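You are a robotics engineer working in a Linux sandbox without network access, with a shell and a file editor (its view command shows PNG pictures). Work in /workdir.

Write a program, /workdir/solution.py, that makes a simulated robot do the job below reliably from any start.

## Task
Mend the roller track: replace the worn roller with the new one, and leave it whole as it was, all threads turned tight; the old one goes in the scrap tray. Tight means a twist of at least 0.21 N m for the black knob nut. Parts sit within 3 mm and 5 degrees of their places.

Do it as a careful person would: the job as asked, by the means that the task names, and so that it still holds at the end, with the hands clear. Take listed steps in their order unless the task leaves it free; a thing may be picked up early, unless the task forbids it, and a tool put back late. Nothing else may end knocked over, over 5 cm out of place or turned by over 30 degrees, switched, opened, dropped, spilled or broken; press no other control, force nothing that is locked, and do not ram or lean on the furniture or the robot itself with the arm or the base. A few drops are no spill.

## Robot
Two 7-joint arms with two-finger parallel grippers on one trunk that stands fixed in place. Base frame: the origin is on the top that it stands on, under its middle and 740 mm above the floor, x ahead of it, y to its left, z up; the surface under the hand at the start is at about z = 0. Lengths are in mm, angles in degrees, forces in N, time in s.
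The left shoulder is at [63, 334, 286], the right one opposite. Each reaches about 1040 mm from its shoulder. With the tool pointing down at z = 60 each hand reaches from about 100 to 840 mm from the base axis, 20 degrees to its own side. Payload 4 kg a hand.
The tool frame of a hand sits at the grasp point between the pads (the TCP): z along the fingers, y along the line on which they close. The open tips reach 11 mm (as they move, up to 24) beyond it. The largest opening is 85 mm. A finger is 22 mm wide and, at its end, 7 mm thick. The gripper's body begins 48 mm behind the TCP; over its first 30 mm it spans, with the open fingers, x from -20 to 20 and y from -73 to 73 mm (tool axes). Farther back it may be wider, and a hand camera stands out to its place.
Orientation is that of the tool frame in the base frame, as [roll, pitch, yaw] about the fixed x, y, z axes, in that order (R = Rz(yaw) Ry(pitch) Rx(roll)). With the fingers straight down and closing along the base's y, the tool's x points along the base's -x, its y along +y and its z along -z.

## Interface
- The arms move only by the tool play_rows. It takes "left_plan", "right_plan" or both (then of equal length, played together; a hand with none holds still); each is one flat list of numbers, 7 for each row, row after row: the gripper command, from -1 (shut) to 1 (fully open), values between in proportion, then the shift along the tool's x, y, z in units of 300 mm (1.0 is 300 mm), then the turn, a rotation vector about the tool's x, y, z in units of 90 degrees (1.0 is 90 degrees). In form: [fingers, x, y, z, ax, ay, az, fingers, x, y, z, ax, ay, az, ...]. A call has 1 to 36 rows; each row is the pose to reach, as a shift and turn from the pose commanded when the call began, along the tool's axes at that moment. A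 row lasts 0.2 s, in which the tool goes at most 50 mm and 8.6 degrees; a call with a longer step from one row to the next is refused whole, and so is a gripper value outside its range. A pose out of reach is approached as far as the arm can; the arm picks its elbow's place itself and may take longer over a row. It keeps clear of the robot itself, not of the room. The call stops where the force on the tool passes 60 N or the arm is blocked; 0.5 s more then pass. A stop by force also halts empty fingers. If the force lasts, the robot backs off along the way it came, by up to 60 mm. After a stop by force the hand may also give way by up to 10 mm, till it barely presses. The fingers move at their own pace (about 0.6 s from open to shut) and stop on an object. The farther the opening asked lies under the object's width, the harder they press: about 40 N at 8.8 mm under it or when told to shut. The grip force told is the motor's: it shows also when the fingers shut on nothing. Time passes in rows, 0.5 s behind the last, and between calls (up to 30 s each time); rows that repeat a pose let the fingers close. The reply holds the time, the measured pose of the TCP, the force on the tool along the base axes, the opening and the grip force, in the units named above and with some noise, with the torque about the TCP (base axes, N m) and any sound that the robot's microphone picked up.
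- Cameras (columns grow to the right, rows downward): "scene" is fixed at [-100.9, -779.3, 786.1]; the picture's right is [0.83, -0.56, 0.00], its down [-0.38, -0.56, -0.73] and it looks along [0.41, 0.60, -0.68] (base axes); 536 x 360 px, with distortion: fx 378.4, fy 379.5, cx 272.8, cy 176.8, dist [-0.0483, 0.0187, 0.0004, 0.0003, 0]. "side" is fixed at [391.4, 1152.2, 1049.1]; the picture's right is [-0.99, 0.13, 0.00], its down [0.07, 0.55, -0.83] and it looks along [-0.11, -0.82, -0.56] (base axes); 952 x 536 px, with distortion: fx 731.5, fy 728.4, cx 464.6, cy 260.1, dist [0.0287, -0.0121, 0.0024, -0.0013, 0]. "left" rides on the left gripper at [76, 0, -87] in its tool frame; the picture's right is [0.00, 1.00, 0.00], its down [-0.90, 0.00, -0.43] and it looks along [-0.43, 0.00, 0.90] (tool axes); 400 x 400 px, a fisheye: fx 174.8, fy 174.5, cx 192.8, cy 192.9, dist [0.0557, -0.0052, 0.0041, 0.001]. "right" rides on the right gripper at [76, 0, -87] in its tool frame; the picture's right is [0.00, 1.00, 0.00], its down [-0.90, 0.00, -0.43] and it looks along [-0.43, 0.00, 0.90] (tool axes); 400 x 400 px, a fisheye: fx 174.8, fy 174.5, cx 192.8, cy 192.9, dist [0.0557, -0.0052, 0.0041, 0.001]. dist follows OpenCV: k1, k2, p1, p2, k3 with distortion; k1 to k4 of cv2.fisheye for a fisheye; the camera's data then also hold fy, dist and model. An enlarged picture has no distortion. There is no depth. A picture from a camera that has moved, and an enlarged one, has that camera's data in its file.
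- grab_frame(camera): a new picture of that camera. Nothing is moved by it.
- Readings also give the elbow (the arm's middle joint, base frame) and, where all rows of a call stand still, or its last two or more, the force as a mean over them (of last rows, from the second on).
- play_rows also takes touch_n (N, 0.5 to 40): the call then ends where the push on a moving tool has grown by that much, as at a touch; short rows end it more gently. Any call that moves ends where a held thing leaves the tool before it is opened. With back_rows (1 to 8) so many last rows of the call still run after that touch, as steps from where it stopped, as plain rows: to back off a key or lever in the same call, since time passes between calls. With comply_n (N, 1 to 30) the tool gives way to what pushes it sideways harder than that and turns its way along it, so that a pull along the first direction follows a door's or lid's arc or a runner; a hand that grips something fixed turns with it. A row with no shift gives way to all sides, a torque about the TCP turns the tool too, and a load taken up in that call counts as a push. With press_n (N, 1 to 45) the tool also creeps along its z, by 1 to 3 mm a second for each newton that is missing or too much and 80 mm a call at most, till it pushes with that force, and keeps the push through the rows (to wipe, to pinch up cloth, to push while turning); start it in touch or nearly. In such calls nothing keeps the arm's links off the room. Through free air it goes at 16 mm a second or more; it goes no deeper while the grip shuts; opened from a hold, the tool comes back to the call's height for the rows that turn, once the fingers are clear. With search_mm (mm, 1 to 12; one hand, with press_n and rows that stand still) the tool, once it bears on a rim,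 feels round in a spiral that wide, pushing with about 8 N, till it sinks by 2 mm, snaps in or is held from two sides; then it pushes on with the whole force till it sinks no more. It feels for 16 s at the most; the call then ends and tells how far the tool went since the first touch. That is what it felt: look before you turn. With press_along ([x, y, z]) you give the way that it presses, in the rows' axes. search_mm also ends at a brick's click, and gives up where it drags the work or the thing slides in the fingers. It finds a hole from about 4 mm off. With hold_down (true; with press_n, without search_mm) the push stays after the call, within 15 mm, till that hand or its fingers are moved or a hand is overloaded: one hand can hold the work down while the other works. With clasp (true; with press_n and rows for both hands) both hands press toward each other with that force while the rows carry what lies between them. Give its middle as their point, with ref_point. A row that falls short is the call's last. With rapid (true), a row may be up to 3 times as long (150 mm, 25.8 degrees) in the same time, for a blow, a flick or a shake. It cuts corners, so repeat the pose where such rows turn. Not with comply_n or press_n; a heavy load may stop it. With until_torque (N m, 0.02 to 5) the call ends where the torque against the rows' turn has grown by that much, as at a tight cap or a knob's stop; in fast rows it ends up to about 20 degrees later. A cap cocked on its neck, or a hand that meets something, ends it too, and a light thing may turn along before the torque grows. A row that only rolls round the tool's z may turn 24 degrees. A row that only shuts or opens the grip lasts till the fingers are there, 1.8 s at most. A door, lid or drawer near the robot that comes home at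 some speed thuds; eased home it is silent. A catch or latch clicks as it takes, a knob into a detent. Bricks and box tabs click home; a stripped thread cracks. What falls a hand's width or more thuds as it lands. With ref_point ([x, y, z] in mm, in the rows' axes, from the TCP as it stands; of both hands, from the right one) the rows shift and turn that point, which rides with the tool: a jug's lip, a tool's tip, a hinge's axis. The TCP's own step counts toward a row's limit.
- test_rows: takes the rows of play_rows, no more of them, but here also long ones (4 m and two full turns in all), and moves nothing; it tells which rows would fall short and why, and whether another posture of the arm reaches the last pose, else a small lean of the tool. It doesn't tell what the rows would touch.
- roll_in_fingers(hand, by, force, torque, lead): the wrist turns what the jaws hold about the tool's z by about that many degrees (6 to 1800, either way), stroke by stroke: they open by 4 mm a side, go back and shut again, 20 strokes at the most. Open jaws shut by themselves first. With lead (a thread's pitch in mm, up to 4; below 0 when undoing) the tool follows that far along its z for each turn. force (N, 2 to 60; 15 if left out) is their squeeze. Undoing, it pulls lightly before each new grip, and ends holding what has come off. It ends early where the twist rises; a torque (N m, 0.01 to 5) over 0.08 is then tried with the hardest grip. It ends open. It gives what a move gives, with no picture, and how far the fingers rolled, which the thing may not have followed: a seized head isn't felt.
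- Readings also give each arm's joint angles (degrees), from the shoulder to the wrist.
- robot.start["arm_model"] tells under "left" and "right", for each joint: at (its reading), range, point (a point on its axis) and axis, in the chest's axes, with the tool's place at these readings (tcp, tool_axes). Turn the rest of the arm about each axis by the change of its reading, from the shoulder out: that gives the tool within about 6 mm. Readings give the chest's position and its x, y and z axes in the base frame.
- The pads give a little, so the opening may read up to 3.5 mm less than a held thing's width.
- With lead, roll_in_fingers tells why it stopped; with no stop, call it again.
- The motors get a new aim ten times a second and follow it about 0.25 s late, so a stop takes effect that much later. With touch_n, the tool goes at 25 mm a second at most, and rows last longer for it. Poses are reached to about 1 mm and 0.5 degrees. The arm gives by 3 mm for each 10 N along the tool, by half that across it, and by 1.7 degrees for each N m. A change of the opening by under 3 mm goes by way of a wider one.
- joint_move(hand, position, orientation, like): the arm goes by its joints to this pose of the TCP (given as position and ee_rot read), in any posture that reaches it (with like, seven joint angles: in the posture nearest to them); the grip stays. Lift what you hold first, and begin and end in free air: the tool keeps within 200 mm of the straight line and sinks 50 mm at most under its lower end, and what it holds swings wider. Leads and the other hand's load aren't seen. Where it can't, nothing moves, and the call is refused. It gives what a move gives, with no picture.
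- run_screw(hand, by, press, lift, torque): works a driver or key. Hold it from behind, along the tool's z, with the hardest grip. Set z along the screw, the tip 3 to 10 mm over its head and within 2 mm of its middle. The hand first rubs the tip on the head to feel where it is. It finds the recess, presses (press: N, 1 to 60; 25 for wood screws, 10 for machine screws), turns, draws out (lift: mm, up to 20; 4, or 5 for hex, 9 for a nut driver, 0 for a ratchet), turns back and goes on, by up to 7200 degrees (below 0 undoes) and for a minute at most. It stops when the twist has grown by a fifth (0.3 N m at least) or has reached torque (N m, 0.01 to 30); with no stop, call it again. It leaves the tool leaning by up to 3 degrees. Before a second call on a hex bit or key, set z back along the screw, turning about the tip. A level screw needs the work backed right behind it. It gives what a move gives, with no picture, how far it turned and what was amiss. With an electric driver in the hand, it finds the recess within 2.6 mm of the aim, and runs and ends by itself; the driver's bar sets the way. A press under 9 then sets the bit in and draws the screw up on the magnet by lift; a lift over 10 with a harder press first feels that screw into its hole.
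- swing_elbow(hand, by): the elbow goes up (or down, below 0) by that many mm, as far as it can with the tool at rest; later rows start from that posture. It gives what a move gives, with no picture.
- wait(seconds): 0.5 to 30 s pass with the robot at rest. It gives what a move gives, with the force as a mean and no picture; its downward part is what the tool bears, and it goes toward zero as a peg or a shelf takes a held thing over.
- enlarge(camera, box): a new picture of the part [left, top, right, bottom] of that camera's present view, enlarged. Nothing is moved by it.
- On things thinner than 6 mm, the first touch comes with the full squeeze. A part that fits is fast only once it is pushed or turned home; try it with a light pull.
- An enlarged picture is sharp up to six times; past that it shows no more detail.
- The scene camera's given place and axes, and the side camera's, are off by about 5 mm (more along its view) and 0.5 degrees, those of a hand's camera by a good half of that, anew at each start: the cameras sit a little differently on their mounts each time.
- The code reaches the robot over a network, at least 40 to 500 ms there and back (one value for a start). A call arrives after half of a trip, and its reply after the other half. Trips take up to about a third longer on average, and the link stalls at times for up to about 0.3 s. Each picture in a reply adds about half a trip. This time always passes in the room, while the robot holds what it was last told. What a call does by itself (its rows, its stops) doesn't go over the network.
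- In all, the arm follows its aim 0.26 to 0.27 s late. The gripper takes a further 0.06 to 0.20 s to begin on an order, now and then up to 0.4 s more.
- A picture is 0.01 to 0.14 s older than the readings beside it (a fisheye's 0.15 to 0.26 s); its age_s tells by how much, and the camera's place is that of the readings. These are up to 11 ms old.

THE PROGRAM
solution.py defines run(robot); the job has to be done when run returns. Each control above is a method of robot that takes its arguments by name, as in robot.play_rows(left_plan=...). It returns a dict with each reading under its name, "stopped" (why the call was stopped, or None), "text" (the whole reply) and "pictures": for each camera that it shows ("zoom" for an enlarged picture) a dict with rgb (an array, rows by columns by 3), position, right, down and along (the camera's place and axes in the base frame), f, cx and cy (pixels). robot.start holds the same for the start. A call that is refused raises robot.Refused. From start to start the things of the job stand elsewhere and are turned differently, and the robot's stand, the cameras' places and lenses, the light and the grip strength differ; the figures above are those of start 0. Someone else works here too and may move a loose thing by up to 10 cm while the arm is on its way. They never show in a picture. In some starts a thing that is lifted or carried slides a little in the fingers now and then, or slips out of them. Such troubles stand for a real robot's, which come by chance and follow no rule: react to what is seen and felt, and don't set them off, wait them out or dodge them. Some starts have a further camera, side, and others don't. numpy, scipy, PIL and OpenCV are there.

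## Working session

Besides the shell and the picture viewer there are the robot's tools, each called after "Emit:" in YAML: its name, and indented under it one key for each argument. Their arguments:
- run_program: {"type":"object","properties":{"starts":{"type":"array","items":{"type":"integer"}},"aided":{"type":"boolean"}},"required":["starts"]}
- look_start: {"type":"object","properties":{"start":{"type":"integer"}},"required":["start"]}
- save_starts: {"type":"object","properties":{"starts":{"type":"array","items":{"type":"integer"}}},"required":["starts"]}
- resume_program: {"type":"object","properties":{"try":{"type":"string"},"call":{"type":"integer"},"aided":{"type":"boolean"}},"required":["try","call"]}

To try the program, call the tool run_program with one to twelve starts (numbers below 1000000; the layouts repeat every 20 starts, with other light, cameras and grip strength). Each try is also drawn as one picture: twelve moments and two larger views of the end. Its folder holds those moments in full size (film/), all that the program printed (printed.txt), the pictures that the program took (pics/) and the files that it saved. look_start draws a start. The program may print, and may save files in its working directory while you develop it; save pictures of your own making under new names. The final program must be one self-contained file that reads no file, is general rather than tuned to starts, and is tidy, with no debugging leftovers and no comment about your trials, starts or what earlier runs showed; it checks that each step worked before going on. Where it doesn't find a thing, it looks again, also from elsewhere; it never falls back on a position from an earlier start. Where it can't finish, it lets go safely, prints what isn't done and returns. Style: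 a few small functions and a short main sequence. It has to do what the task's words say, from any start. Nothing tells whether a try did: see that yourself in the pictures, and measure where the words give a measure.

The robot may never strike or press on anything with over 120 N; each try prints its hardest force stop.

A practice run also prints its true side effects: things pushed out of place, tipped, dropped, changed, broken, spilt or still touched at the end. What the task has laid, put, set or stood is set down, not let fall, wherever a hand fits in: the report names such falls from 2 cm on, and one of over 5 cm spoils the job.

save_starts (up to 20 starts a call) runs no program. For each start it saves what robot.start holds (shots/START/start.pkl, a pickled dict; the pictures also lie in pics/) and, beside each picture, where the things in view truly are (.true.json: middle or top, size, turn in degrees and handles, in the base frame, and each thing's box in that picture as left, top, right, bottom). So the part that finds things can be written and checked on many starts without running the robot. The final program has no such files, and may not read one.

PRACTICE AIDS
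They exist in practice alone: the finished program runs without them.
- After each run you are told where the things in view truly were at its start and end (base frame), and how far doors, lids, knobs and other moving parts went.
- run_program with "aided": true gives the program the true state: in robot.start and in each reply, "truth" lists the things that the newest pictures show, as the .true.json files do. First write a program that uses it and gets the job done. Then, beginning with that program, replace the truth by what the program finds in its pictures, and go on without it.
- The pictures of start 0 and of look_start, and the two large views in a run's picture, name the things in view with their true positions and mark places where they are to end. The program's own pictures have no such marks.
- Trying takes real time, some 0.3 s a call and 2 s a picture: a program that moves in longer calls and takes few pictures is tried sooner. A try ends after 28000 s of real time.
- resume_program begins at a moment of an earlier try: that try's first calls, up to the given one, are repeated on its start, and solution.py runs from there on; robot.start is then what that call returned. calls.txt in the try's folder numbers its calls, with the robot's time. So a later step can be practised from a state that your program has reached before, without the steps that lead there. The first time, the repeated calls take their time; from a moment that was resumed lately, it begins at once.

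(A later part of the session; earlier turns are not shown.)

Emit:
run_program:
  starts: [400,401,402,403,404,405,406,407,409,413,414,419]
  aided: true

```text
start 400: the program ran to its end; ended at 1103 s after 302 calls; force stops 0; side effects: none; picture: runs/030_start400/film.png
truly, at the start (base frame, mm): roller middle [290.0, -85.0, 36.0], turned -90.0 degrees; roller middle [290.0, -135.0, 36.0], turned -90.0 degrees; roller middle [290.0, -185.0, 36.0], turned -90.0 degrees; roller middle [290.0, -235.0, 36.0], turned -90.0 degrees; roller middle [256.0, 106.0, 28.0], turned -89.0 degrees; roller middle [290.0, -335.0, 36.0], turned -90.0 degrees; guide rail middle [222.0, -210.0, 54.0], turned -90.0 degrees; guide rail middle [358.0, -210.0, 54.0], turned -90.0 degrees; black knob nut middle [222.0, -210.0, 70.0], turned -90.0 degrees; black knob nut middle [358.0, -210.0, 70.0], turned -90.0 degrees; worn roller middle [290.0, -285.0, 36.0], turned -90.0 degrees; scrap tray top [300.0, -510.0, 4.0], turned -90.0 degrees; leaflet middle [537.0, -214.0, 133.0], turned -99.0 degrees; scrap tray middle [300.0, -510.0, 18.0], turned -90.0 degrees; roller rest middle [256.0, 107.0, 17.0], turned -89.0 degrees
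truly, at the end (base frame, mm): roller middle [290.0, -85.0, 36.0], turned -90.0 degrees; roller middle [290.0, -135.0, 36.0], turned -90.0 degrees; roller middle [290.0, -184.0, 36.0], turned -90.0 degrees; roller middle [290.0, -235.0, 36.0], turned -90.0 degrees; roller middle [256.0, 106.0, 28.0], turned -89.0 degrees; roller middle [290.0, -335.0, 36.0], turned -90.0 degrees; guide rail middle [222.0, -210.0, 54.0], turned -90.0 degrees; guide rail middle [358.0, -210.0, 54.0], turned -90.0 degrees; black knob nut middle [261.0, -208.0, 41.0], turned -159.0 degrees; black knob nut middle [358.0, -210.0, 70.0], turned -90.0 degrees; worn roller middle [290.0, -285.0, 36.0], turned -90.0 degrees; scrap tray top [300.0, -510.0, 4.0], turned -90.0 degrees; roller rest middle [256.0, 107.0, 17.0], turned -89.0 degrees; leaflet middle [537.0, -214.0, 133.0], turned -99.0 degrees; scrap tray middle [300.0, -510.0, 18.0], turned -90.0 degrees
 244.2 DROP near knob
 244.2 Trouble: dropped.
 331.5 Trouble: the near knob is no longer where it was.
 455.6 Trouble: the near knob is no longer where it was.
 582.4 Trouble: the near knob is no longer where it was.
 709.6 Trouble: the near knob is no longer where it was.
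 852.4 Trouble: the near knob is not in the fingers.
 960.4 Trouble: the near knob was not found.
1097.7 Trouble: the near knob is no longer where it was.
1103.1 Stopped, as a step went wrong again and again. Not done: take off the near knob, take off the far knob, take off the near rail, take off the far rail, scrap the worn roller, put in the new roller, put in the far rail, put in the near rail, screw on the far knob, screw on the near knob. 
END 1103.1 searches 0

start 401: the program ran to its end; ended at 1566 s after 408 calls; force stops 0; side effects: none; picture: runs/030_start401/film.png
truly, at the start (base frame, mm): roller middle [290.0, -135.0, 36.0], turned -90.0 degrees; roller middle [290.0, -185.0, 36.0], turned -90.0 degrees; roller middle [290.0, -235.0, 36.0], turned -90.0 degrees; roller middle [290.0, -285.0, 36.0], turned -90.0 degrees; roller middle [364.0, 23.0, 28.0], turned -58.0 degrees; roller middle [290.0, -385.0, 36.0], turned -90.0 degrees; guide rail middle [222.0, -260.0, 54.0], turned -90.0 degrees; guide rail middle [358.0, -260.0, 54.0], turned -90.0 degrees; black knob nut middle [222.0, -260.0, 70.0], turned -90.0 degrees; black knob nut middle [358.0, -260.0, 70.0], turned -90.0 degrees; worn roller middle [290.0, -335.0, 36.0], turned -90.0 degrees; scrap tray top [300.0, -560.0, 4.0], turned -90.0 degrees; scrap tray middle [300.0, -560.0, 18.0], turned -90.0 degrees; roller rest middle [363.0, 24.0, 17.0], turned -58.0 degrees; leaflet middle [548.0, -326.0, 133.0], turned -83.0 degrees; signal lamp middle [370.0, 270.0, 45.0], turned -90.0 degrees
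truly, at the end (base frame, mm): roller middle [290.0, -135.0, 36.0], turned -90.0 degrees; roller middle [291.0, -185.0, 36.0], turned -90.0 degrees; roller middle [290.0, -235.0, 36.0], turned -90.0 degrees; roller middle [290.0, -285.0, 36.0], turned -90.0 degrees; roller middle [364.0, 23.0, 28.0], turned -58.0 degrees; roller middle [290.0, -385.0, 36.0], turned -90.0 degrees; guide rail middle [148.0, 40.0, 8.0], turned -89.0 degrees; guide rail middle [148.0, -668.0, 8.0], turned -90.0 degrees; black knob nut middle [195.0, -32.0, 8.0], turned 23.0 degrees; black knob nut middle [256.0, 64.0, 8.0], turned -38.0 degrees; worn roller middle [291.0, -335.0, 36.0], turned -90.0 degrees; scrap tray top [300.0, -560.0, 4.0], turned -90.0 degrees; leaflet middle [548.0, -326.0, 133.0], turned -83.0 degrees; scrap tray middle [300.0, -560.0, 18.0], turned -90.0 degrees; roller rest middle [363.0, 24.0, 17.0], turned -58.0 degrees
 546.0 DROP worn roller
 546.0 Trouble: dropped.
 645.8 Trouble: the worn roller is no longer where it was.
 795.5 Trouble: the worn roller is no longer where it was.
 948.0 Trouble: the worn roller is no longer where it was.
1099.0 Trouble: the worn roller is no longer where it was.
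1246.6 Trouble: the worn roller is no longer where it was.
1409.3 Trouble: the worn roller is not in the fingers.
1559.5 Trouble: the worn roller is no longer where it was.
1566.4 Stopped, as a step went wrong again and again. Not done: scrap the worn roller, put in the new roller, put in the far rail, put in the near rail, screw on the far knob, screw on the near knob. 
END 1566.4 searches 0

start 402: the program ran to its end; ended at 1030 s after 285 calls; force stops 0; side effects: none; picture: runs/030_start402/film.png
truly, at the start (base frame, mm): roller middle [290.0, 115.0, 36.0], turned -90.0 degrees; roller middle [290.0, 65.0, 36.0], turned -90.0 degrees; roller middle [290.0, 15.0, 36.0], turned -90.0 degrees; roller middle [290.0, -35.0, 36.0], turned -90.0 degrees; roller middle [359.0, 240.0, 28.0], turned -124.0 degrees; roller middle [290.0, -135.0, 36.0], turned -90.0 degrees; guide rail middle [222.0, -10.0, 54.0], turned -90.0 degrees; guide rail middle [358.0, -10.0, 54.0], turned -90.0 degrees; black knob nut middle [222.0, -10.0, 70.0], turned -90.0 degrees; black knob nut middle [358.0, -10.0, 70.0], turned -90.0 degrees; worn roller middle [290.0, -85.0, 36.0], turned -90.0 degrees; scrap tray top [300.0, -310.0, 4.0], turned -90.0 degrees; leaflet middle [560.0, -121.0, 133.0], turned -98.0 degrees; roller rest middle [360.0, 240.0, 17.0], turned -124.0 degrees; scrap tray middle [300.0, -310.0, 18.0], turned -90.0 degrees; signal lamp middle [370.0, 520.0, 45.0], turned -90.0 degrees
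truly, at the end (base frame, mm): roller middle [290.0, 115.0, 36.0], turned -90.0 degrees; roller middle [290.0, 66.0, 36.0], turned -90.0 degrees; roller middle [290.0, 14.0, 36.0], turned -90.0 degrees; roller middle [290.0, -35.0, 36.0], turned -90.0 degrees; roller middle [359.0, 240.0, 28.0], turned -124.0 degrees; roller middle [290.0, -135.0, 36.0], turned -90.0 degrees; guide rail middle [222.0, -10.0, 54.0], turned -90.0 degrees; guide rail middle [358.0, -10.0, 54.0], turned -90.0 degrees; black knob nut middle [136.0, 113.0, 8.0], turned -39.0 degrees; black knob nut middle [258.0, 42.0, 41.0], turned -22.0 degrees; worn roller middle [290.0, -85.0, 36.0], turned -90.0 degrees; scrap tray top [300.0, -310.0, 4.0], turned -90.0 degrees; roller rest middle [360.0, 240.0, 17.0], turned -124.0 degrees; thumb nut middle [225.0, 595.0, 8.0], turned -90.0 degrees; spacer sleeve middle [290.0, 600.0, 15.0], turned -90.0 degrees; contact head middle [370.0, 620.0, 29.0], turned -90.0 degrees
 302.8 DROP far knob
 302.8 Trouble: dropped.
 331.6 Trouble: the far knob is no longer where it was.
 457.8 Trouble: the far knob is no longer where it was.
 560.9 Trouble: the far knob was not found.
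 673.1 Trouble: the far knob was not found.
 786.2 Trouble: the far knob was not found.
 899.1 Trouble: the far knob was not found.
1013.4 Trouble: the far knob was not found.
1030.1 Stopped, as a step went wrong again and again. Not done: take off the far knob, take off the near rail, take off the far rail, scrap the worn roller, put in the new roller, put in the far rail, put in the near rail, screw on the far knob, screw on the near knob. 
END 1030.1 searches 0

start 403: the program ran to its end; ended at 1220 s after 501 calls; force stops 0; side effects: none; picture: runs/030_start403/film.png
truly, at the start (base frame, mm): roller middle [240.0, 65.0, 36.0], turned -90.0 degrees; roller middle [240.0, 15.0, 36.0], turned -90.0 degrees; roller middle [240.0, -35.0, 36.0], turned -90.0 degrees; roller middle [240.0, -85.0, 36.0], turned -90.0 degrees; roller middle [129.0, 192.0, 28.0], turned -61.0 degrees; roller middle [240.0, -185.0, 36.0], turned -90.0 degrees; guide rail middle [172.0, -60.0, 54.0], turned -90.0 degrees; guide rail middle [308.0, -60.0, 54.0], turned -90.0 degrees; black knob nut middle [172.0, -60.0, 70.0], turned -90.0 degrees; black knob nut middle [308.0, -60.0, 70.0], turned -90.0 degrees; worn roller middle [240.0, -135.0, 36.0], turned -90.0 degrees; scrap tray top [250.0, -360.0, 4.0], turned -90.0 degrees; leaflet middle [482.0, -10.0, 133.0], turned -87.0 degrees; roller rest middle [128.0, 192.0, 17.0], turned -61.0 degrees; scrap tray middle [250.0, -360.0, 18.0], turned -90.0 degrees
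truly, at the end (base frame, mm): roller middle [240.0, 66.0, 36.0], turned -90.0 degrees; roller middle [240.0, 14.0, 36.0], turned -90.0 degrees; roller middle [240.0, -35.0, 36.0], turned -90.0 degrees; roller middle [240.0, -85.0, 36.0], turned -90.0 degrees; roller middle [240.0, -135.0, 36.0], turned 90.0 degrees; roller middle [240.0, -185.0, 36.0], turned -90.0 degrees; guide rail middle [172.0, -60.0, 54.0], turned -90.0 degrees; guide rail middle [308.0, -59.0, 54.0], turned -90.0 degrees; black knob nut middle [285.0, 249.0, 8.0], turned 9.0 degrees; black knob nut middle [309.0, -60.0, 70.0], turned -39.0 degrees; worn roller middle [251.0, -360.0, 18.0], turned -89.0 degrees; scrap tray top [250.0, -360.0, 4.0], turned -90.0 degrees; leaflet middle [482.0, -10.0, 133.0], turned -87.0 degrees; scrap tray middle [250.0, -360.0, 18.0], turned -90.0 degrees; roller rest middle [129.0, 191.0, 17.0], turned -61.0 degrees; contact head middle [320.0, 570.0, 29.0], turned -90.0 degrees
 295.5 DROP far knob
 295.5 Trouble: dropped.
 472.9 DROP new roller
 472.9 Trouble: dropped.
 563.8 DROP far rail
 563.8 Trouble: dropped.
 682.4 Trouble: the far knob is not in the fingers.
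 709.7 Trouble: the far knob is not in the fingers.
 776.3 DROP far knob
 776.3 Trouble: dropped.
 877.2 Trouble: the far knob is not in the fingers.
 951.5 Trouble: the far knob is not in the fingers.
1042.2 Trouble: the far knob is not in the fingers.
1144.2 Trouble: the far knob is not in the fingers.
1217.2 Trouble: the far knob is not in the fingers.
1219.6 Stopped, as a step went wrong again and again. Not done: screw on the far knob, screw on the near knob. 
END 1219.6 searches 0

start 404: the program ran to its end; ended at 1474 s after 504 calls; force stops 0; side effects: none; picture: runs/030_start404/film.png
truly, at the start (base frame, mm): roller middle [240.0, -135.0, 36.0], turned -90.0 degrees; roller middle [240.0, -185.0, 36.0], turned -90.0 degrees; roller middle [240.0, -235.0, 36.0], turned -90.0 degrees; roller middle [240.0, -285.0, 36.0], turned -90.0 degrees; roller middle [303.0, 35.0, 28.0], turned -79.0 degrees; roller middle [240.0, -385.0, 36.0], turned -90.0 degrees; guide rail middle [172.0, -260.0, 54.0], turned -90.0 degrees; guide rail middle [308.0, -260.0, 54.0], turned -90.0 degrees; black knob nut middle [172.0, -260.0, 70.0], turned -90.0 degrees; black knob nut middle [308.0, -260.0, 70.0], turned -90.0 degrees; worn roller middle [240.0, -335.0, 36.0], turned -90.0 degrees; scrap tray top [250.0, -560.0, 4.0], turned -90.0 degrees; scrap tray middle [250.0, -560.0, 18.0], turned -90.0 degrees; leaflet middle [474.0, -287.0, 133.0], turned -92.0 degrees; roller rest middle [303.0, 36.0, 17.0], turned -79.0 degrees
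truly, at the end (base frame, mm): roller middle [240.0, -135.0, 36.0], turned -90.0 degrees; roller middle [240.0, -185.0, 36.0], turned -90.0 degrees; roller middle [240.0, -235.0, 36.0], turned -90.0 degrees; roller middle [240.0, -285.0, 36.0], turned -90.0 degrees; roller middle [241.0, -335.0, 36.0], turned 90.0 degrees; roller middle [240.0, -385.0, 36.0], turned -90.0 degrees; guide rail middle [172.0, -260.0, 54.0], turned -90.0 degrees; guide rail middle [308.0, -260.0, 54.0], turned -90.0 degrees; black knob nut middle [171.0, -56.0, 8.0], turned 23.0 degrees; black knob nut middle [307.0, -260.0, 70.0], turned -135.0 degrees; worn roller middle [251.0, -557.0, 18.0], turned -91.0 degrees; scrap tray top [250.0, -560.0, 4.0], turned -90.0 degrees; leaflet middle [474.0, -287.0, 133.0], turned -92.0 degrees; roller rest middle [303.0, 35.0, 17.0], turned -79.0 degrees; scrap tray middle [250.0, -560.0, 18.0], turned -90.0 degrees
 439.4 DROP near rail
 439.4 Trouble: dropped.
 623.4 DROP new roller
 623.4 Trouble: dropped.
 719.1 Trouble: the far rail is not in the fingers.
 766.8 DROP far rail
 766.8 Trouble: dropped.
 935.8 Trouble: the far knob is not in the fingers.
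1035.1 Trouble: the far knob is not in the fingers.
1103.9 Trouble: the far knob is no longer where it was.
1185.4 Trouble: the far knob is not in the fingers.
1254.0 Trouble: the far knob is no longer where it was.
1323.8 Trouble: the far knob is no longer where it was.
1392.4 Trouble: the far knob is no longer where it was.
1471.7 Trouble: the far knob is not in the fingers.
1474.0 Stopped, as a step went wrong again and again. Not done: screw on the far knob, screw on the near knob. 
END 1474.0 searches 0

start 405: the program ran to its end; ended at 1556 s after 467 calls; force stops 0; side effects: none; picture: runs/030_start405/film.png
truly, at the start (base frame, mm): roller middle [290.0, -185.0, 36.0], turned -90.0 degrees; roller middle [290.0, -235.0, 36.0], turned -90.0 degrees; roller middle [290.0, -285.0, 36.0], turned -90.0 degrees; roller middle [290.0, -335.0, 36.0], turned -90.0 degrees; roller middle [317.0, -32.0, 28.0], turned -57.0 degrees; roller middle [290.0, -435.0, 36.0], turned -90.0 degrees; guide rail middle [222.0, -310.0, 54.0], turned -90.0 degrees; guide rail middle [358.0, -310.0, 54.0], turned -90.0 degrees; black knob nut middle [222.0, -310.0, 70.0], turned -90.0 degrees; black knob nut middle [358.0, -310.0, 70.0], turned -90.0 degrees; worn roller middle [290.0, -385.0, 36.0], turned -90.0 degrees; scrap tray top [300.0, -610.0, 4.0], turned -90.0 degrees; leaflet middle [604.0, -433.0, 133.0], turned -93.0 degrees; roller rest middle [317.0, -31.0, 17.0], turned -57.0 degrees; scrap tray middle [300.0, -610.0, 18.0], turned -90.0 degrees; signal lamp middle [370.0, 220.0, 45.0], turned -90.0 degrees
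truly, at the end (base frame, mm): roller middle [290.0, -185.0, 36.0], turned -90.0 degrees; roller middle [290.0, -234.0, 36.0], turned -90.0 degrees; roller middle [290.0, -286.0, 36.0], turned -90.0 degrees; roller middle [290.0, -335.0, 36.0], turned -90.0 degrees; roller middle [300.0, -257.0, 54.0], turned 91.0 degrees; roller middle [290.0, -435.0, 36.0], turned -90.0 degrees; guide rail middle [173.0, -78.0, 8.0], turned -90.0 degrees; guide rail middle [135.0, -716.0, 8.0], turned -90.0 degrees; black knob nut middle [197.0, -109.0, 8.0], turned 47.0 degrees; black knob nut middle [210.0, 2.0, 8.0], turned 95.0 degrees; worn roller middle [301.0, -611.0, 18.0], turned -90.0 degrees; scrap tray top [300.0, -610.0, 4.0], turned -90.0 degrees; roller rest middle [317.0, -31.0, 17.0], turned -57.0 degrees; scrap tray middle [300.0, -610.0, 18.0], turned -90.0 degrees; leaflet middle [604.0, -433.0, 133.0], turned -93.0 degrees
 261.1 DROP near knob
 261.1 Trouble: dropped.
 388.2 DROP far knob
 388.2 Trouble: dropped.
 486.2 DROP near rail
 486.2 Trouble: dropped.
 625.8 DROP new roller
 625.8 Trouble: dropped.
 716.6 Trouble: the new roller is no longer where it was.
 855.3 Trouble: the new roller is no longer where it was.
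1002.6 Trouble: the new roller is not in the fingers.
1132.7 Trouble: the new roller is no longer where it was.
1264.6 Trouble: the new roller is no longer where it was.
1409.2 Trouble: the new roller is not in the fingers.
1554.3 Trouble: the new roller is not in the fingers.
1556.2 Stopped, as a step went wrong again and again. Not done: put in the new roller, put in the far rail, put in the near rail, screw on the far knob, screw on the near knob. 
END 1556.2 searches 0

start 406: the program ran to its end; ended at 1435 s after 490 calls; force stops 0; side effects: none; picture: runs/030_start406/film.png
truly, at the start (base frame, mm): roller middle [290.0, 115.0, 36.0], turned -90.0 degrees; roller middle [290.0, 65.0, 36.0], turned -90.0 degrees; roller middle [290.0, 15.0, 36.0], turned -90.0 degrees; roller middle [290.0, -35.0, 36.0], turned -90.0 degrees; roller middle [206.0, 275.0, 28.0], turned -72.0 degrees; roller middle [290.0, -135.0, 36.0], turned -90.0 degrees; guide rail middle [222.0, -10.0, 54.0], turned -90.0 degrees; guide rail middle [358.0, -10.0, 54.0], turned -90.0 degrees; black knob nut middle [222.0, -10.0, 70.0], turned -90.0 degrees; black knob nut middle [358.0, -10.0, 70.0], turned -90.0 degrees; worn roller middle [290.0, -85.0, 36.0], turned -90.0 degrees; scrap tray top [300.0, -310.0, 4.0], turned -90.0 degrees; leaflet middle [501.0, 21.0, 133.0], turned -90.0 degrees; scrap tray middle [300.0, -310.0, 18.0], turned -90.0 degrees; roller rest middle [206.0, 276.0, 17.0], turned -72.0 degrees
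truly, at the end (base frame, mm): roller middle [290.0, 116.0, 36.0], turned -90.0 degrees; roller middle [290.0, 66.0, 36.0], turned -90.0 degrees; roller middle [290.0, 14.0, 36.0], turned -90.0 degrees; roller middle [290.0, -34.0, 36.0], turned -90.0 degrees; roller middle [291.0, -85.0, 36.0], turned -90.0 degrees; roller middle [290.0, -136.0, 36.0], turned -90.0 degrees; guide rail middle [222.0, -10.0, 54.0], turned -90.0 degrees; guide rail middle [359.0, -9.0, 54.0], turned -90.0 degrees; black knob nut middle [137.0, 112.0, 8.0], turned -36.0 degrees; black knob nut middle [279.0, 38.0, 41.0], turned -65.0 degrees; worn roller middle [301.0, -309.0, 18.0], turned -90.0 degrees; scrap tray top [300.0, -310.0, 4.0], turned -90.0 degrees; leaflet middle [501.0, 21.0, 133.0], turned -90.0 degrees; roller rest middle [206.0, 275.0, 17.0], turned -72.0 degrees; scrap tray middle [300.0, -310.0, 18.0], turned -90.0 degrees; thumb nut middle [225.0, 595.0, 8.0], turned -90.0 degrees
 576.0 DROP far rail
 576.0 Trouble: dropped.
 670.9 DROP near rail
 670.9 Trouble: dropped.
 705.5 Trouble: the near rail is not in the fingers.
 778.4 Trouble: the near rail is not in the fingers.
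 911.1 DROP far knob
 911.1 Trouble: dropped.
1009.4 Trouble: the far knob is not in the fingers.
1081.1 Trouble: the far knob is not in the fingers.
1150.5 Trouble: the far knob is not in the fingers.
1221.7 Trouble: the far knob is not in the fingers.
1302.3 Trouble: the far knob is not in the fingers.
1365.4 Trouble: the far knob is no longer where it was.
1429.2 Trouble: the far knob is no longer where it was.
1435.0 Stopped, as a step went wrong again and again. Not done: screw on the far knob, screw on the near knob. 
END 1435.0 searches 0

start 407: the program ran to its end; ended at 1071 s after 359 calls; force stops 0; side effects: none; picture: runs/030_start407/film.png
truly, at the start (base frame, mm): roller middle [240.0, -85.0, 36.0], turned -90.0 degrees; roller middle [240.0, -135.0, 36.0], turned -90.0 degrees; roller middle [240.0, -185.0, 36.0], turned -90.0 degrees; roller middle [240.0, -235.0, 36.0], turned -90.0 degrees; roller middle [159.0, 27.0, 28.0], turned -77.0 degrees; roller middle [240.0, -335.0, 36.0], turned -90.0 degrees; guide rail middle [172.0, -210.0, 54.0], turned -90.0 degrees; guide rail middle [308.0, -210.0, 54.0], turned -90.0 degrees; black knob nut middle [172.0, -210.0, 70.0], turned -90.0 degrees; black knob nut middle [308.0, -210.0, 70.0], turned -90.0 degrees; worn roller middle [240.0, -285.0, 36.0], turned -90.0 degrees; scrap tray top [250.0, -510.0, 4.0], turned -90.0 degrees; leaflet middle [476.0, -104.0, 133.0], turned -80.0 degrees; scrap tray middle [250.0, -510.0, 18.0], turned -90.0 degrees
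truly, at the end (base frame, mm): roller middle [240.0, -85.0, 36.0], turned -90.0 degrees; roller middle [240.0, -135.0, 36.0], turned -90.0 degrees; roller middle [240.0, -185.0, 36.0], turned -90.0 degrees; roller middle [240.0, -235.0, 36.0], turned -90.0 degrees; roller middle [240.0, -285.0, 36.0], turned -90.0 degrees; roller middle [240.0, -335.0, 36.0], turned -90.0 degrees; guide rail middle [172.0, -210.0, 54.0], turned -90.0 degrees; guide rail middle [309.0, -210.0, 54.0], turned -90.0 degrees; black knob nut middle [172.0, -210.0, 69.0], turned -37.0 degrees; black knob nut middle [308.0, -210.0, 69.0], turned -9.0 degrees; worn roller middle [249.0, -512.0, 18.0], turned -90.0 degrees; scrap tray top [250.0, -510.0, 4.0], turned -90.0 degrees; roller rest middle [159.0, 27.0, 17.0], turned -77.0 degrees; leaflet middle [476.0, -104.0, 133.0], turned -80.0 degrees; scrap tray middle [250.0, -510.0, 18.0], turned -90.0 degrees
 383.8 DROP far knob
 383.8 Trouble: dropped. 
END 1071.0 searches 0

start 409: the program ran to its end; ended at 2105 s after 682 calls; force stops 0; side effects: none; picture: runs/030_start409/film.png
truly, at the start (base frame, mm): roller middle [240.0, -285.0, 36.0], turned -90.0 degrees; roller middle [240.0, -335.0, 36.0], turned -90.0 degrees; roller middle [240.0, -385.0, 36.0], turned -90.0 degrees; roller middle [240.0, -435.0, 36.0], turned -90.0 degrees; roller middle [146.0, -110.0, 28.0], turned -98.0 degrees; roller middle [240.0, -535.0, 36.0], turned -90.0 degrees; guide rail middle [172.0, -410.0, 54.0], turned -90.0 degrees; guide rail middle [308.0, -410.0, 54.0], turned -90.0 degrees; black knob nut middle [172.0, -410.0, 70.0], turned -90.0 degrees; black knob nut middle [308.0, -410.0, 70.0], turned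 -90.0 degrees; worn roller middle [240.0, -485.0, 36.0], turned -90.0 degrees; scrap tray top [250.0, -710.0, 4.0], turned -90.0 degrees; leaflet middle [468.0, -377.0, 133.0], turned -95.0 degrees; signal lamp middle [320.0, 120.0, 45.0], turned -90.0 degrees; scrap tray middle [250.0, -710.0, 18.0], turned -90.0 degrees; contact head middle [320.0, 170.0, 29.0], turned -90.0 degrees
truly, at the end (base frame, mm): roller middle [240.0, -286.0, 36.0], turned -90.0 degrees; roller middle [240.0, -335.0, 36.0], turned -90.0 degrees; roller middle [240.0, -385.0, 36.0], turned -90.0 degrees; roller middle [240.0, -436.0, 36.0], turned -90.0 degrees; roller middle [240.0, -485.0, 36.0], turned -90.0 degrees; roller middle [240.0, -534.0, 36.0], turned -90.0 degrees; guide rail middle [172.0, -409.0, 54.0], turned -90.0 degrees; guide rail middle [308.0, -410.0, 54.0], turned -90.0 degrees; black knob nut middle [292.0, -174.0, 8.0], turned -67.0 degrees; black knob nut middle [310.0, -425.0, 76.0], turned 31.0 degrees; worn roller middle [251.0, -711.0, 18.0], turned -90.0 degrees; scrap tray top [250.0, -710.0, 4.0], turned -90.0 degrees; leaflet middle [468.0, -377.0, 133.0], turned -95.0 degrees; scrap tray middle [250.0, -710.0, 18.0], turned -90.0 degrees; roller rest middle [146.0, -109.0, 17.0], turned -98.0 degrees; yellow cell nest middle [225.0, 742.0, 6.0], turned -90.0 degrees
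 884.1 Trouble: the far rail is not gripped where it should be.
 964.7 Trouble: the far rail is no longer where it was.
1164.4 DROP new roller
1164.4 Trouble: dropped.
1325.3 Trouble: the near rail is not in the fingers.
1373.3 DROP near rail
1373.3 Trouble: dropped.
1530.4 Trouble: the far knob is not in the fingers.
1628.5 Trouble: the far knob is not in the fingers.
1703.4 Trouble: the far knob is not in the fingers.
1774.0 Trouble: the far knob is not in the fingers.
1850.8 Trouble: the far knob is not in the fingers.
1956.3 Trouble: the far knob is not in the fingers.
2025.4 Trouble: the far knob is no longer where it was.
2100.1 Trouble: the far knob is no longer where it was.
2105.4 Stopped, as a step went wrong again and again. Not done: screw on the far knob, screw on the near knob. 
END 2105.4 searches 2

start 413: the program ran to its end; ended at 1593 s after 511 calls; force stops 0; side effects: none; picture: runs/030_start413/film.png
truly, at the start (base frame, mm): roller middle [240.0, -285.0, 36.0], turned -90.0 degrees; roller middle [240.0, -335.0, 36.0], turned -90.0 degrees; roller middle [240.0, -385.0, 36.0], turned -90.0 degrees; roller middle [240.0, -435.0, 36.0], turned -90.0 degrees; roller middle [112.0, -135.0, 28.0], turned -59.0 degrees; roller middle [240.0, -535.0, 36.0], turned -90.0 degrees; guide rail middle [172.0, -410.0, 54.0], turned -90.0 degrees; guide rail middle [308.0, -410.0, 54.0], turned -90.0 degrees; black knob nut middle [172.0, -410.0, 70.0], turned -90.0 degrees; black knob nut middle [308.0, -410.0, 70.0], turned -90.0 degrees; worn roller middle [240.0, -485.0, 36.0], turned -90.0 degrees; scrap tray top [250.0, -710.0, 4.0], turned -90.0 degrees; leaflet middle [492.0, -503.0, 133.0], turned -81.0 degrees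; scrap tray middle [250.0, -710.0, 18.0], turned -90.0 degrees; signal lamp middle [320.0, 120.0, 45.0], turned -90.0 degrees; contact head middle [320.0, 170.0, 29.0], turned -90.0 degrees
truly, at the end (base frame, mm): roller middle [240.0, -285.0, 36.0], turned -90.0 degrees; roller middle [240.0, -335.0, 36.0], turned -90.0 degrees; roller middle [240.0, -385.0, 36.0], turned -90.0 degrees; roller middle [240.0, -436.0, 36.0], turned -90.0 degrees; roller middle [239.0, -486.0, 36.0], turned -90.0 degrees; roller middle [240.0, -535.0, 36.0], turned -90.0 degrees; guide rail middle [172.0, -410.0, 54.0], turned -90.0 degrees; guide rail middle [308.0, -411.0, 54.0], turned -90.0 degrees; black knob nut middle [268.0, -175.0, 8.0], turned -68.0 degrees; black knob nut middle [281.0, -358.0, 43.0], turned 52.0 degrees; worn roller middle [250.0, -709.0, 18.0], turned -90.0 degrees; scrap tray top [250.0, -710.0, 4.0], turned -90.0 degrees; roller rest middle [112.0, -135.0, 17.0], turned -59.0 degrees; signal lamp middle [320.0, 120.0, 45.0], turned -90.0 degrees; thumb nut middle [175.0, 195.0, 8.0], turned -90.0 degrees; spacer sleeve middle [240.0, 200.0, 15.0], turned -90.0 degrees
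 380.4 DROP far knob
 380.4 Trouble: dropped.
 589.9 DROP new roller
 589.9 Trouble: dropped.
 695.7 DROP far rail
 695.7 Trouble: dropped.
 838.7 DROP far knob
 838.7 Trouble: dropped.
 904.5 Trouble: the far knob was not found.
1015.2 Trouble: the far knob was not found.
1128.8 Trouble: the far knob was not found.
1241.8 Trouble: the far knob was not found.
1354.2 Trouble: the far knob was not found.
1467.0 Trouble: the far knob was not found.
1579.4 Trouble: the far knob was not found.
1593.2 Stopped, as a step went wrong again and again. Not done: screw on the far knob, screw on the near knob. 
END 1593.2 searches 2

start 414: the program ran to its end; ended at 1617 s after 566 calls; force stops 0; side effects: none; picture: runs/030_start414/film.png
truly, at the start (base frame, mm): roller middle [240.0, -185.0, 36.0], turned -90.0 degrees; roller middle [240.0, -235.0, 36.0], turned -90.0 degrees; roller middle [240.0, -285.0, 36.0], turned -90.0 degrees; roller middle [240.0, -335.0, 36.0], turned -90.0 degrees; roller middle [338.0, -43.0, 28.0], turned -97.0 degrees; roller middle [240.0, -435.0, 36.0], turned -90.0 degrees; guide rail middle [172.0, -310.0, 54.0], turned -90.0 degrees; guide rail middle [308.0, -310.0, 54.0], turned -90.0 degrees; black knob nut middle [172.0, -310.0, 70.0], turned -90.0 degrees; black knob nut middle [308.0, -310.0, 70.0], turned -90.0 degrees; worn roller middle [240.0, -385.0, 36.0], turned -90.0 degrees; scrap tray top [250.0, -610.0, 4.0], turned -90.0 degrees; scrap tray middle [250.0, -610.0, 18.0], turned -90.0 degrees; leaflet middle [498.0, -330.0, 133.0], turned -91.0 degrees; roller rest middle [338.0, -43.0, 17.0], turned -97.0 degrees; signal lamp middle [320.0, 220.0, 45.0], turned -90.0 degrees
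truly, at the end (base frame, mm): roller middle [240.0, -185.0, 36.0], turned -90.0 degrees; roller middle [240.0, -236.0, 36.0], turned -90.0 degrees; roller middle [240.0, -285.0, 36.0], turned -90.0 degrees; roller middle [240.0, -335.0, 36.0], turned -90.0 degrees; roller middle [240.0, -385.0, 36.0], turned -90.0 degrees; roller middle [239.0, -436.0, 36.0], turned -90.0 degrees; guide rail middle [172.0, -309.0, 54.0], turned -90.0 degrees; guide rail middle [308.0, -310.0, 54.0], turned -90.0 degrees; black knob nut middle [172.0, -310.0, 69.0], turned -3.0 degrees; black knob nut middle [308.0, -310.0, 69.0], turned -30.0 degrees; worn roller middle [250.0, -609.0, 18.0], turned -90.0 degrees; scrap tray top [250.0, -610.0, 4.0], turned -90.0 degrees; leaflet middle [498.0, -330.0, 133.0], turned -91.0 degrees; scrap tray middle [250.0, -610.0, 18.0], turned -90.0 degrees; roller rest middle [337.0, -44.0, 17.0], turned -97.0 degrees; yellow cell nest middle [225.0, 842.0, 6.0], turned -90.0 degrees
 373.2 DROP far knob
 373.2 Trouble: dropped.
 398.8 Trouble: the far knob is no longer where it was.
 578.6 DROP far rail
 578.6 Trouble: dropped.
 669.6 DROP new roller
 669.6 Trouble: dropped.
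 712.1 Trouble: the new roller is not in the fingers.
 791.5 Trouble: the new roller is not in the fingers.
 855.7 Trouble: the new roller is not in the fingers.
 938.5 Trouble: the new roller is not in the fingers.
1112.7 DROP near rail
1112.7 Trouble: dropped.
1383.9 DROP near knob
1383.9 Trouble: dropped. 
END 1616.5 searches 2

start 419: the program ran to its end; ended at 1185 s after 326 calls; force stops 0; side effects: none; picture: runs/030_start419/film.png
truly, at the start (base frame, mm): roller middle [290.0, -285.0, 36.0], turned -90.0 degrees; roller middle [290.0, -335.0, 36.0], turned -90.0 degrees; roller middle [290.0, -385.0, 36.0], turned -90.0 degrees; roller middle [290.0, -435.0, 36.0], turned -90.0 degrees; roller middle [402.0, -180.0, 28.0], turned -89.0 degrees; roller middle [290.0, -535.0, 36.0], turned -90.0 degrees; guide rail middle [222.0, -410.0, 54.0], turned -90.0 degrees; guide rail middle [358.0, -410.0, 54.0], turned -90.0 degrees; black knob nut middle [222.0, -410.0, 70.0], turned -90.0 degrees; black knob nut middle [358.0, -410.0, 70.0], turned -90.0 degrees; worn roller middle [290.0, -485.0, 36.0], turned -90.0 degrees; scrap tray top [300.0, -710.0, 4.0], turned -90.0 degrees; leaflet middle [534.0, -493.0, 133.0], turned -92.0 degrees; signal lamp middle [370.0, 120.0, 45.0], turned -90.0 degrees; scrap tray middle [300.0, -710.0, 18.0], turned -90.0 degrees; contact head middle [370.0, 170.0, 29.0], turned -90.0 degrees
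truly, at the end (base frame, mm): roller middle [290.0, -285.0, 36.0], turned -90.0 degrees; roller middle [290.0, -335.0, 36.0], turned -90.0 degrees; roller middle [290.0, -385.0, 36.0], turned -90.0 degrees; roller middle [290.0, -435.0, 36.0], turned -90.0 degrees; roller middle [402.0, -180.0, 28.0], turned -89.0 degrees; roller middle [290.0, -535.0, 36.0], turned -90.0 degrees; guide rail middle [222.0, -410.0, 54.0], turned -90.0 degrees; guide rail middle [358.0, -410.0, 54.0], turned -90.0 degrees; black knob nut middle [232.0, -140.0, 8.0], turned 38.0 degrees; black knob nut middle [185.0, -17.0, 13.0], turned 119.0 degrees; worn roller middle [290.0, -485.0, 36.0], turned -90.0 degrees; scrap tray top [300.0, -710.0, 4.0], turned -90.0 degrees; signal lamp middle [370.0, 120.0, 45.0], turned -90.0 degrees; thumb nut middle [225.0, 195.0, 8.0], turned -90.0 degrees; spacer sleeve middle [290.0, 200.0, 15.0], turned -90.0 degrees; contact head middle [370.0, 170.0, 29.0], turned -90.0 degrees
 394.1 DROP far knob
 394.1 Trouble: dropped.
 462.1 Trouble: the far knob was not found.
 571.0 Trouble: the far knob was not found.
 702.9 Trouble: the far knob is no longer where it was.
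 826.8 Trouble: the far knob is no longer where it was.
 929.2 Trouble: the far knob was not found.
1064.4 Trouble: the far knob is no longer where it was.
1168.3 Trouble: the far knob was not found.
1184.7 Stopped, as a step went wrong again and again. Not done: take off the far knob, take off the near rail, take off the far rail, scrap the worn roller, put in the new roller, put in the far rail, put in the near rail, screw on the far knob, screw on the near knob. 
END 1184.7 searches 0
```

```bash
cd /workdir/runs; for d in 030_start*; do echo "== $d"; grep -h '## \|!! ' $d/log.txt | grep -v dropped | cut -c1-170 | awk '/Trouble/{n++; t=t" | "$1" "$(NF-2)" "$(NF-1)" "$NF; next} {if(t)print "        ", t; t=""; print} END{if(t)print "        ", t}' | cut -c1-230; done
```

```text
== 030_start400
 240.1 ## DROP near knob row 1 at [ 238.2 -185.3  100.   104.5    0.    -0. ]
 244.2 ## LANDED [([261.0, -208.0, 41.0], -159.0, 27), ([358.0, -210.0, 70.0], -90.0, 0)]
          | 331.5 where it was. | 455.6 where it was. | 582.4 where it was. | 709.6 where it was. | 852.4 in the fingers. | 960.4 was not found. | 1097.7 where it was.
1103.1 !! Stopped, as a step went wrong again and again. Not done: take off the near knob, take off the far knob, take off the near rail, take off the far rail, scrap the
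== 030_start401
 543.0 ## DROP worn roller row 0 at [ 290.  -334.7  100.     0.4   -0.    -0. ]
 546.0 ## LANDED [([291.0, -335.0, 36.0], -90.0, 90)]
          | 645.8 where it was. | 795.5 where it was. | 948.0 where it was. | 1099.0 where it was. | 1246.6 where it was. | 1409.3 in the fingers. | 1559.5 where it was.
1566.4 !! Stopped, as a step went wrong again and again. Not done: scrap the worn roller, put in the new roller, put in the far rail, put in the near rail, screw on the f
== 030_start402
 298.5 ## DROP far knob row 4 at [ 260.    42.6  100.  -175.4    0.    -0. ]
 302.8 ## LANDED [([258.0, 42.0, 41.0], -22.0, 28), ([136.0, 113.0, 8.0], -39.0, 0)]
          | 331.6 where it was. | 457.8 where it was. | 560.9 was not found. | 673.1 was not found. | 786.2 was not found. | 899.1 was not found. | 1013.4 was not found.
1030.1 !! Stopped, as a step went wrong again and again. Not done: take off the far knob, take off the near rail, take off the far rail, scrap the worn roller, put in the
== 030_start403
 159.3 ## DROP near knob row 10 at [268.  208.  100.  179.8   0.   -0. ]
 165.1 ## LANDED [([285.0, 249.0, 8.0], 9.0, 180), ([308.0, -60.0, 70.0], -90.0, 0)]
 290.3 ## DROP far knob row 10 at [295.7 109.1 100.  112.3  -0.   -0. ]
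 295.5 ## LANDED [([358.0, 230.0, 8.0], 127.0, 180), ([285.0, 249.0, 8.0], 9.0, 180)]
 467.5 ## DROP new roller row 12 at [ 239.9 -135.3  100.    -0.2    0.    -0. ]
 472.9 ## LANDED [([241.0, -141.0, 44.0], 138.0, 96), ([240.0, -185.0, 36.0], -90.0, 90)]
 559.7 ## DROP far rail row 5 at [268.9 171.9 100.  -90.3   0.    0. ]
 563.8 ## LANDED [([272.0, 172.0, 39.0], -91.0, 12), ([317.0, -548.0, 8.0], 180.0, 0)]
          | 682.4 in the fingers. | 709.7 in the fingers.
 772.6 ## DROP far knob row 3 at [342.1 144.7 100.  105.6   0.   -0. ]
 776.3 ## LANDED [([342.0, 132.0, 8.0], 138.0, 180), ([285.0, 249.0, 8.0], 9.0, 180)]
          | 877.2 in the fingers. | 951.5 in the fingers. | 1042.2 in the fingers. | 1144.2 in the fingers. | 1217.2 in the fingers.
1219.6 !! Stopped, as a step went wrong again and again. Not done: screw on the far knob, screw on the near knob.
== 030_start404
 381.1 ## DROP far knob row 14 at [172.  76. 100. 135.   0.   0.]
 387.2 ## LANDED [([123.0, 58.0, 8.0], -127.0, 180), ([171.0, -56.0, 8.0], 23.0, 0)]
 434.1 ## DROP near rail row 11 at [232.6  55.8 100.  -90.2   0.    0. ]
 439.4 ## LANDED [([234.0, 63.0, 37.0], -92.0, 11), ([308.0, -260.0, 54.0], -90.0, 0)]
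 620.2 ## DROP new roller row 2 at [293.3 -22.3 100.    9.4   0.   -0. ]
 623.4 ## LANDED [([291.0, -25.0, 14.0], -80.0, 90), ([240.0, -135.0, 36.0], -90.0, 90)]
          | 719.1 in the fingers.
 760.5 ## DROP far rail row 15 at [ 308.3 -260.5  100.   -90.     0.     0. ]
 766.8 ## LANDED [([308.0, -260.0, 54.0], -90.0, 0), ([160.0, 124.0, 8.0], -90.0, 0)]
          | 935.8 in the fingers. | 1035.1 in the fingers. | 1103.9 where it was. | 1185.4 in the fingers. | 1254.0 where it was. | 1323.8 where it was. | 1392.4 where it was. | 1471.7 in the fingers.
1474.0 !! Stopped, as a step went wrong again and again. Not done: screw on the far knob, screw on the near knob.
== 030_start405
 256.4 ## DROP near knob row 7 at [ 197.8 -110.1  100.    81.8    0.    -0. ]
 261.1 ## LANDED [([196.0, -109.0, 8.0], 47.0, 0), ([358.0, -310.0, 70.0], -90.0, 0)]
 385.0 ## DROP far knob row 0 at [ 358.1 -309.3  100.   144.    -0.    -0. ]
 388.2 ## LANDED [([358.0, -310.0, 76.0], -11.0, 0), ([196.0, -109.0, 8.0], 47.0, 0)]
 481.5 ## DROP near rail row 8 at [172.7 -76.6 100.  -89.9   0.    0. ]
 486.2 ## LANDED [([173.0, -78.0, 8.0], -90.0, 0), ([358.0, -310.0, 54.0], -90.0, 0)]
 621.2 ## DROP new roller row 7 at [ 301.2 -237.2  100.    13.6    0.    -0. ]
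 625.8 ## LANDED [([290.0, -234.0, 36.0], -90.0, 90), ([300.0, -261.0, 54.0], 86.0, 97)]
          | 716.6 where it was. | 855.3 where it was. | 1002.6 in the fingers. | 1132.7 where it was. | 1264.6 where it was. | 1409.2 in the fingers. | 1554.3 in the fingers.
1556.2 !! Stopped, as a step went wrong again and again. Not done: put in the new roller, put in the far rail, put in the near rail, screw on the far knob, screw on the n
== 030_start406
 567.8 ## DROP far rail row 24 at [358.8 -39.5 100.  -89.8   0.    0. ]
 576.0 ## LANDED [([315.0, -35.0, 58.0], -90.0, 180), ([136.0, -67.0, 8.0], -90.0, 0)]
 666.6 ## DROP near rail row 3 at [200.9 -24.4 100.  -89.8   0.    0. ]
 670.9 ## LANDED [([189.0, -22.0, 8.0], -89.0, 0), ([359.0, -9.0, 54.0], -90.0, 180)]
          | 705.5 in the fingers. | 778.4 in the fingers.
 906.0 ## DROP far knob row 8 at [259.9  42.7 100.   60.2   0.   -0. ]
 911.1 ## LANDED [([278.0, 38.0, 42.0], -80.0, 25), ([137.0, 112.0, 8.0], -36.0, 0)]
          | 1009.4 in the fingers. | 1081.1 in the fingers. | 1150.5 in the fingers. | 1221.7 in the fingers. | 1302.3 in the fingers. | 1365.4 where it was. | 1429.2 where it was.
1435.0 !! Stopped, as a step went wrong again and again. Not done: screw on the far knob, screw on the near knob.
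== 030_start407
 379.3 ## DROP far knob row 4 at [301.5 -90.9 100.  171.5   0.   -0. ]
 383.8 ## LANDED [([296.0, -19.0, 8.0], 59.0, 0), ([184.0, 135.0, 8.0], 9.0, 0)]
== 030_start409
 378.3 ## DROP far knob row 0 at [ 308.1 -409.5  100.   122.2    0.    -0. ]
 382.0 ## LANDED [([307.0, -371.0, 70.0], 17.0, 180), ([292.0, -174.0, 8.0], -67.0, 0)]
          | 426.0 in the fingers. | 503.2 in the fingers. | 572.1 where it was. | 646.3 where it was. | 829.8 where it was. | 884.1 it should be. | 964.7 where it was.
1159.4 ## DROP new roller row 8 at [ 288.7 -272.6  100.    -4.1    0.    -0. ]
1164.4 ## LANDED [([269.0, -246.0, 40.0], -154.0, 119), ([240.0, -285.0, 36.0], -90.0, 90)]
          | 1325.3 in the fingers.
1368.6 ## DROP near rail row 6 at [  71.9 -654.8  100.   -90.3    0.    -0. ]
1373.3 ## LANDED [([25.0, -654.0, 8.0], -85.0, 180), ([307.0, -410.0, 54.0], -90.0, 0)]
          | 1530.4 in the fingers. | 1628.5 in the fingers. | 1703.4 in the fingers. | 1774.0 in the fingers. | 1850.8 in the fingers. | 1956.3 in the fingers. | 2025.4 where it was. | 2100.1 where it was.
2105.4 !! Stopped, as a step went wrong again and again. Not done: screw on the far knob, screw on the near knob.
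== 030_start413
 375.6 ## DROP far knob row 6 at [ 305.7 -243.3  100.   104.5    0.    -0. ]
 380.4 ## LANDED [([268.0, -175.0, 8.0], -68.0, 0), ([306.0, -140.0, 8.0], -68.0, 0)]
 585.3 ## DROP new roller row 7 at [ 266.2 -260.4  100.    15.7    0.    -0. ]
 589.9 ## LANDED [([253.0, -229.0, 34.0], 109.0, 112), ([240.0, -285.0, 36.0], -90.0, 90)]
 689.8 ## DROP far rail row 13 at [ 250.8 -474.7  100.   -90.1    0.    -0. ]
 695.7 ## LANDED [([252.0, -463.0, 58.0], -90.0, 0), ([112.0, -597.0, 8.0], -90.0, 0)]
 834.0 ## DROP far knob row 8 at [ 307.5 -356.5  100.     2.8    0.    -0. ]
 838.7 ## LANDED [([281.0, -358.0, 43.0], 52.0, 23), ([268.0, -175.0, 8.0], -68.0, 0)]
          | 904.5 was not found. | 1015.2 was not found. | 1128.8 was not found. | 1241.8 was not found. | 1354.2 was not found. | 1467.0 was not found. | 1579.4 was not found.
1593.2 !! Stopped, as a step went wrong again and again. Not done: screw on the far knob, screw on the near knob.
== 030_start414
 369.7 ## DROP far knob row 1 at [ 302.  -282.7  100.   143.8   -0.     0. ]
 373.2 ## LANDED [([301.0, -284.0, 70.0], -18.0, 0), ([159.0, -19.0, 8.0], -113.0, 0)]
          | 398.8 where it was.
 573.1 ## DROP far rail row 12 at [ 133.9 -605.7  100.   -89.9    0.    -0. ]
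 578.6 ## LANDED [([133.0, -611.0, 8.0], -90.0, 0), ([220.0, 54.0, 8.0], -90.0, 0)]
 664.3 ## DROP new roller row 13 at [ 240.  -385.8  100.     0.2   -0.    -0. ]
 669.6 ## LANDED [([239.0, -402.0, 47.0], -86.0, 81), ([240.0, -435.0, 36.0], -90.0, 90)]
          | 712.1 in the fingers. | 791.5 in the fingers. | 855.7 in the fingers. | 938.5 in the fingers.
1108.5 ## DROP near rail row 5 at [201.2 -87.8 100.  -89.9   0.    0. ]
1112.7 ## LANDED [([202.0, -90.0, 39.0], -90.0, 11), ([308.0, -310.0, 54.0], -90.0, 0)]
1380.9 ## DROP near knob row 1 at [160.1 -48.8 100.   43.7   0.   -0. ]
1383.9 ## LANDED [([159.0, 12.0, 8.0], 61.0, 0), ([308.0, -310.0, 69.0], -30.0, 0)]
== 030_start419
 389.2 ## DROP far knob row 5 at [ 339.2 -265.3  100.   109.1    0.    -0. ]
 394.1 ## LANDED [([232.0, -140.0, 8.0], 38.0, 0), ([185.0, -17.0, 13.0], 119.0, 90)]
          | 462.1 was not found. | 571.0 was not found. | 702.9 where it was. | 826.8 where it was. | 929.2 was not found. | 1064.4 where it was. | 1168.3 was not found.
1184.7 !! Stopped, as a step went wrong again and again. Not done: take off the far knob, take off the near rail, take off the far rail, scrap the worn roller, put in the
```

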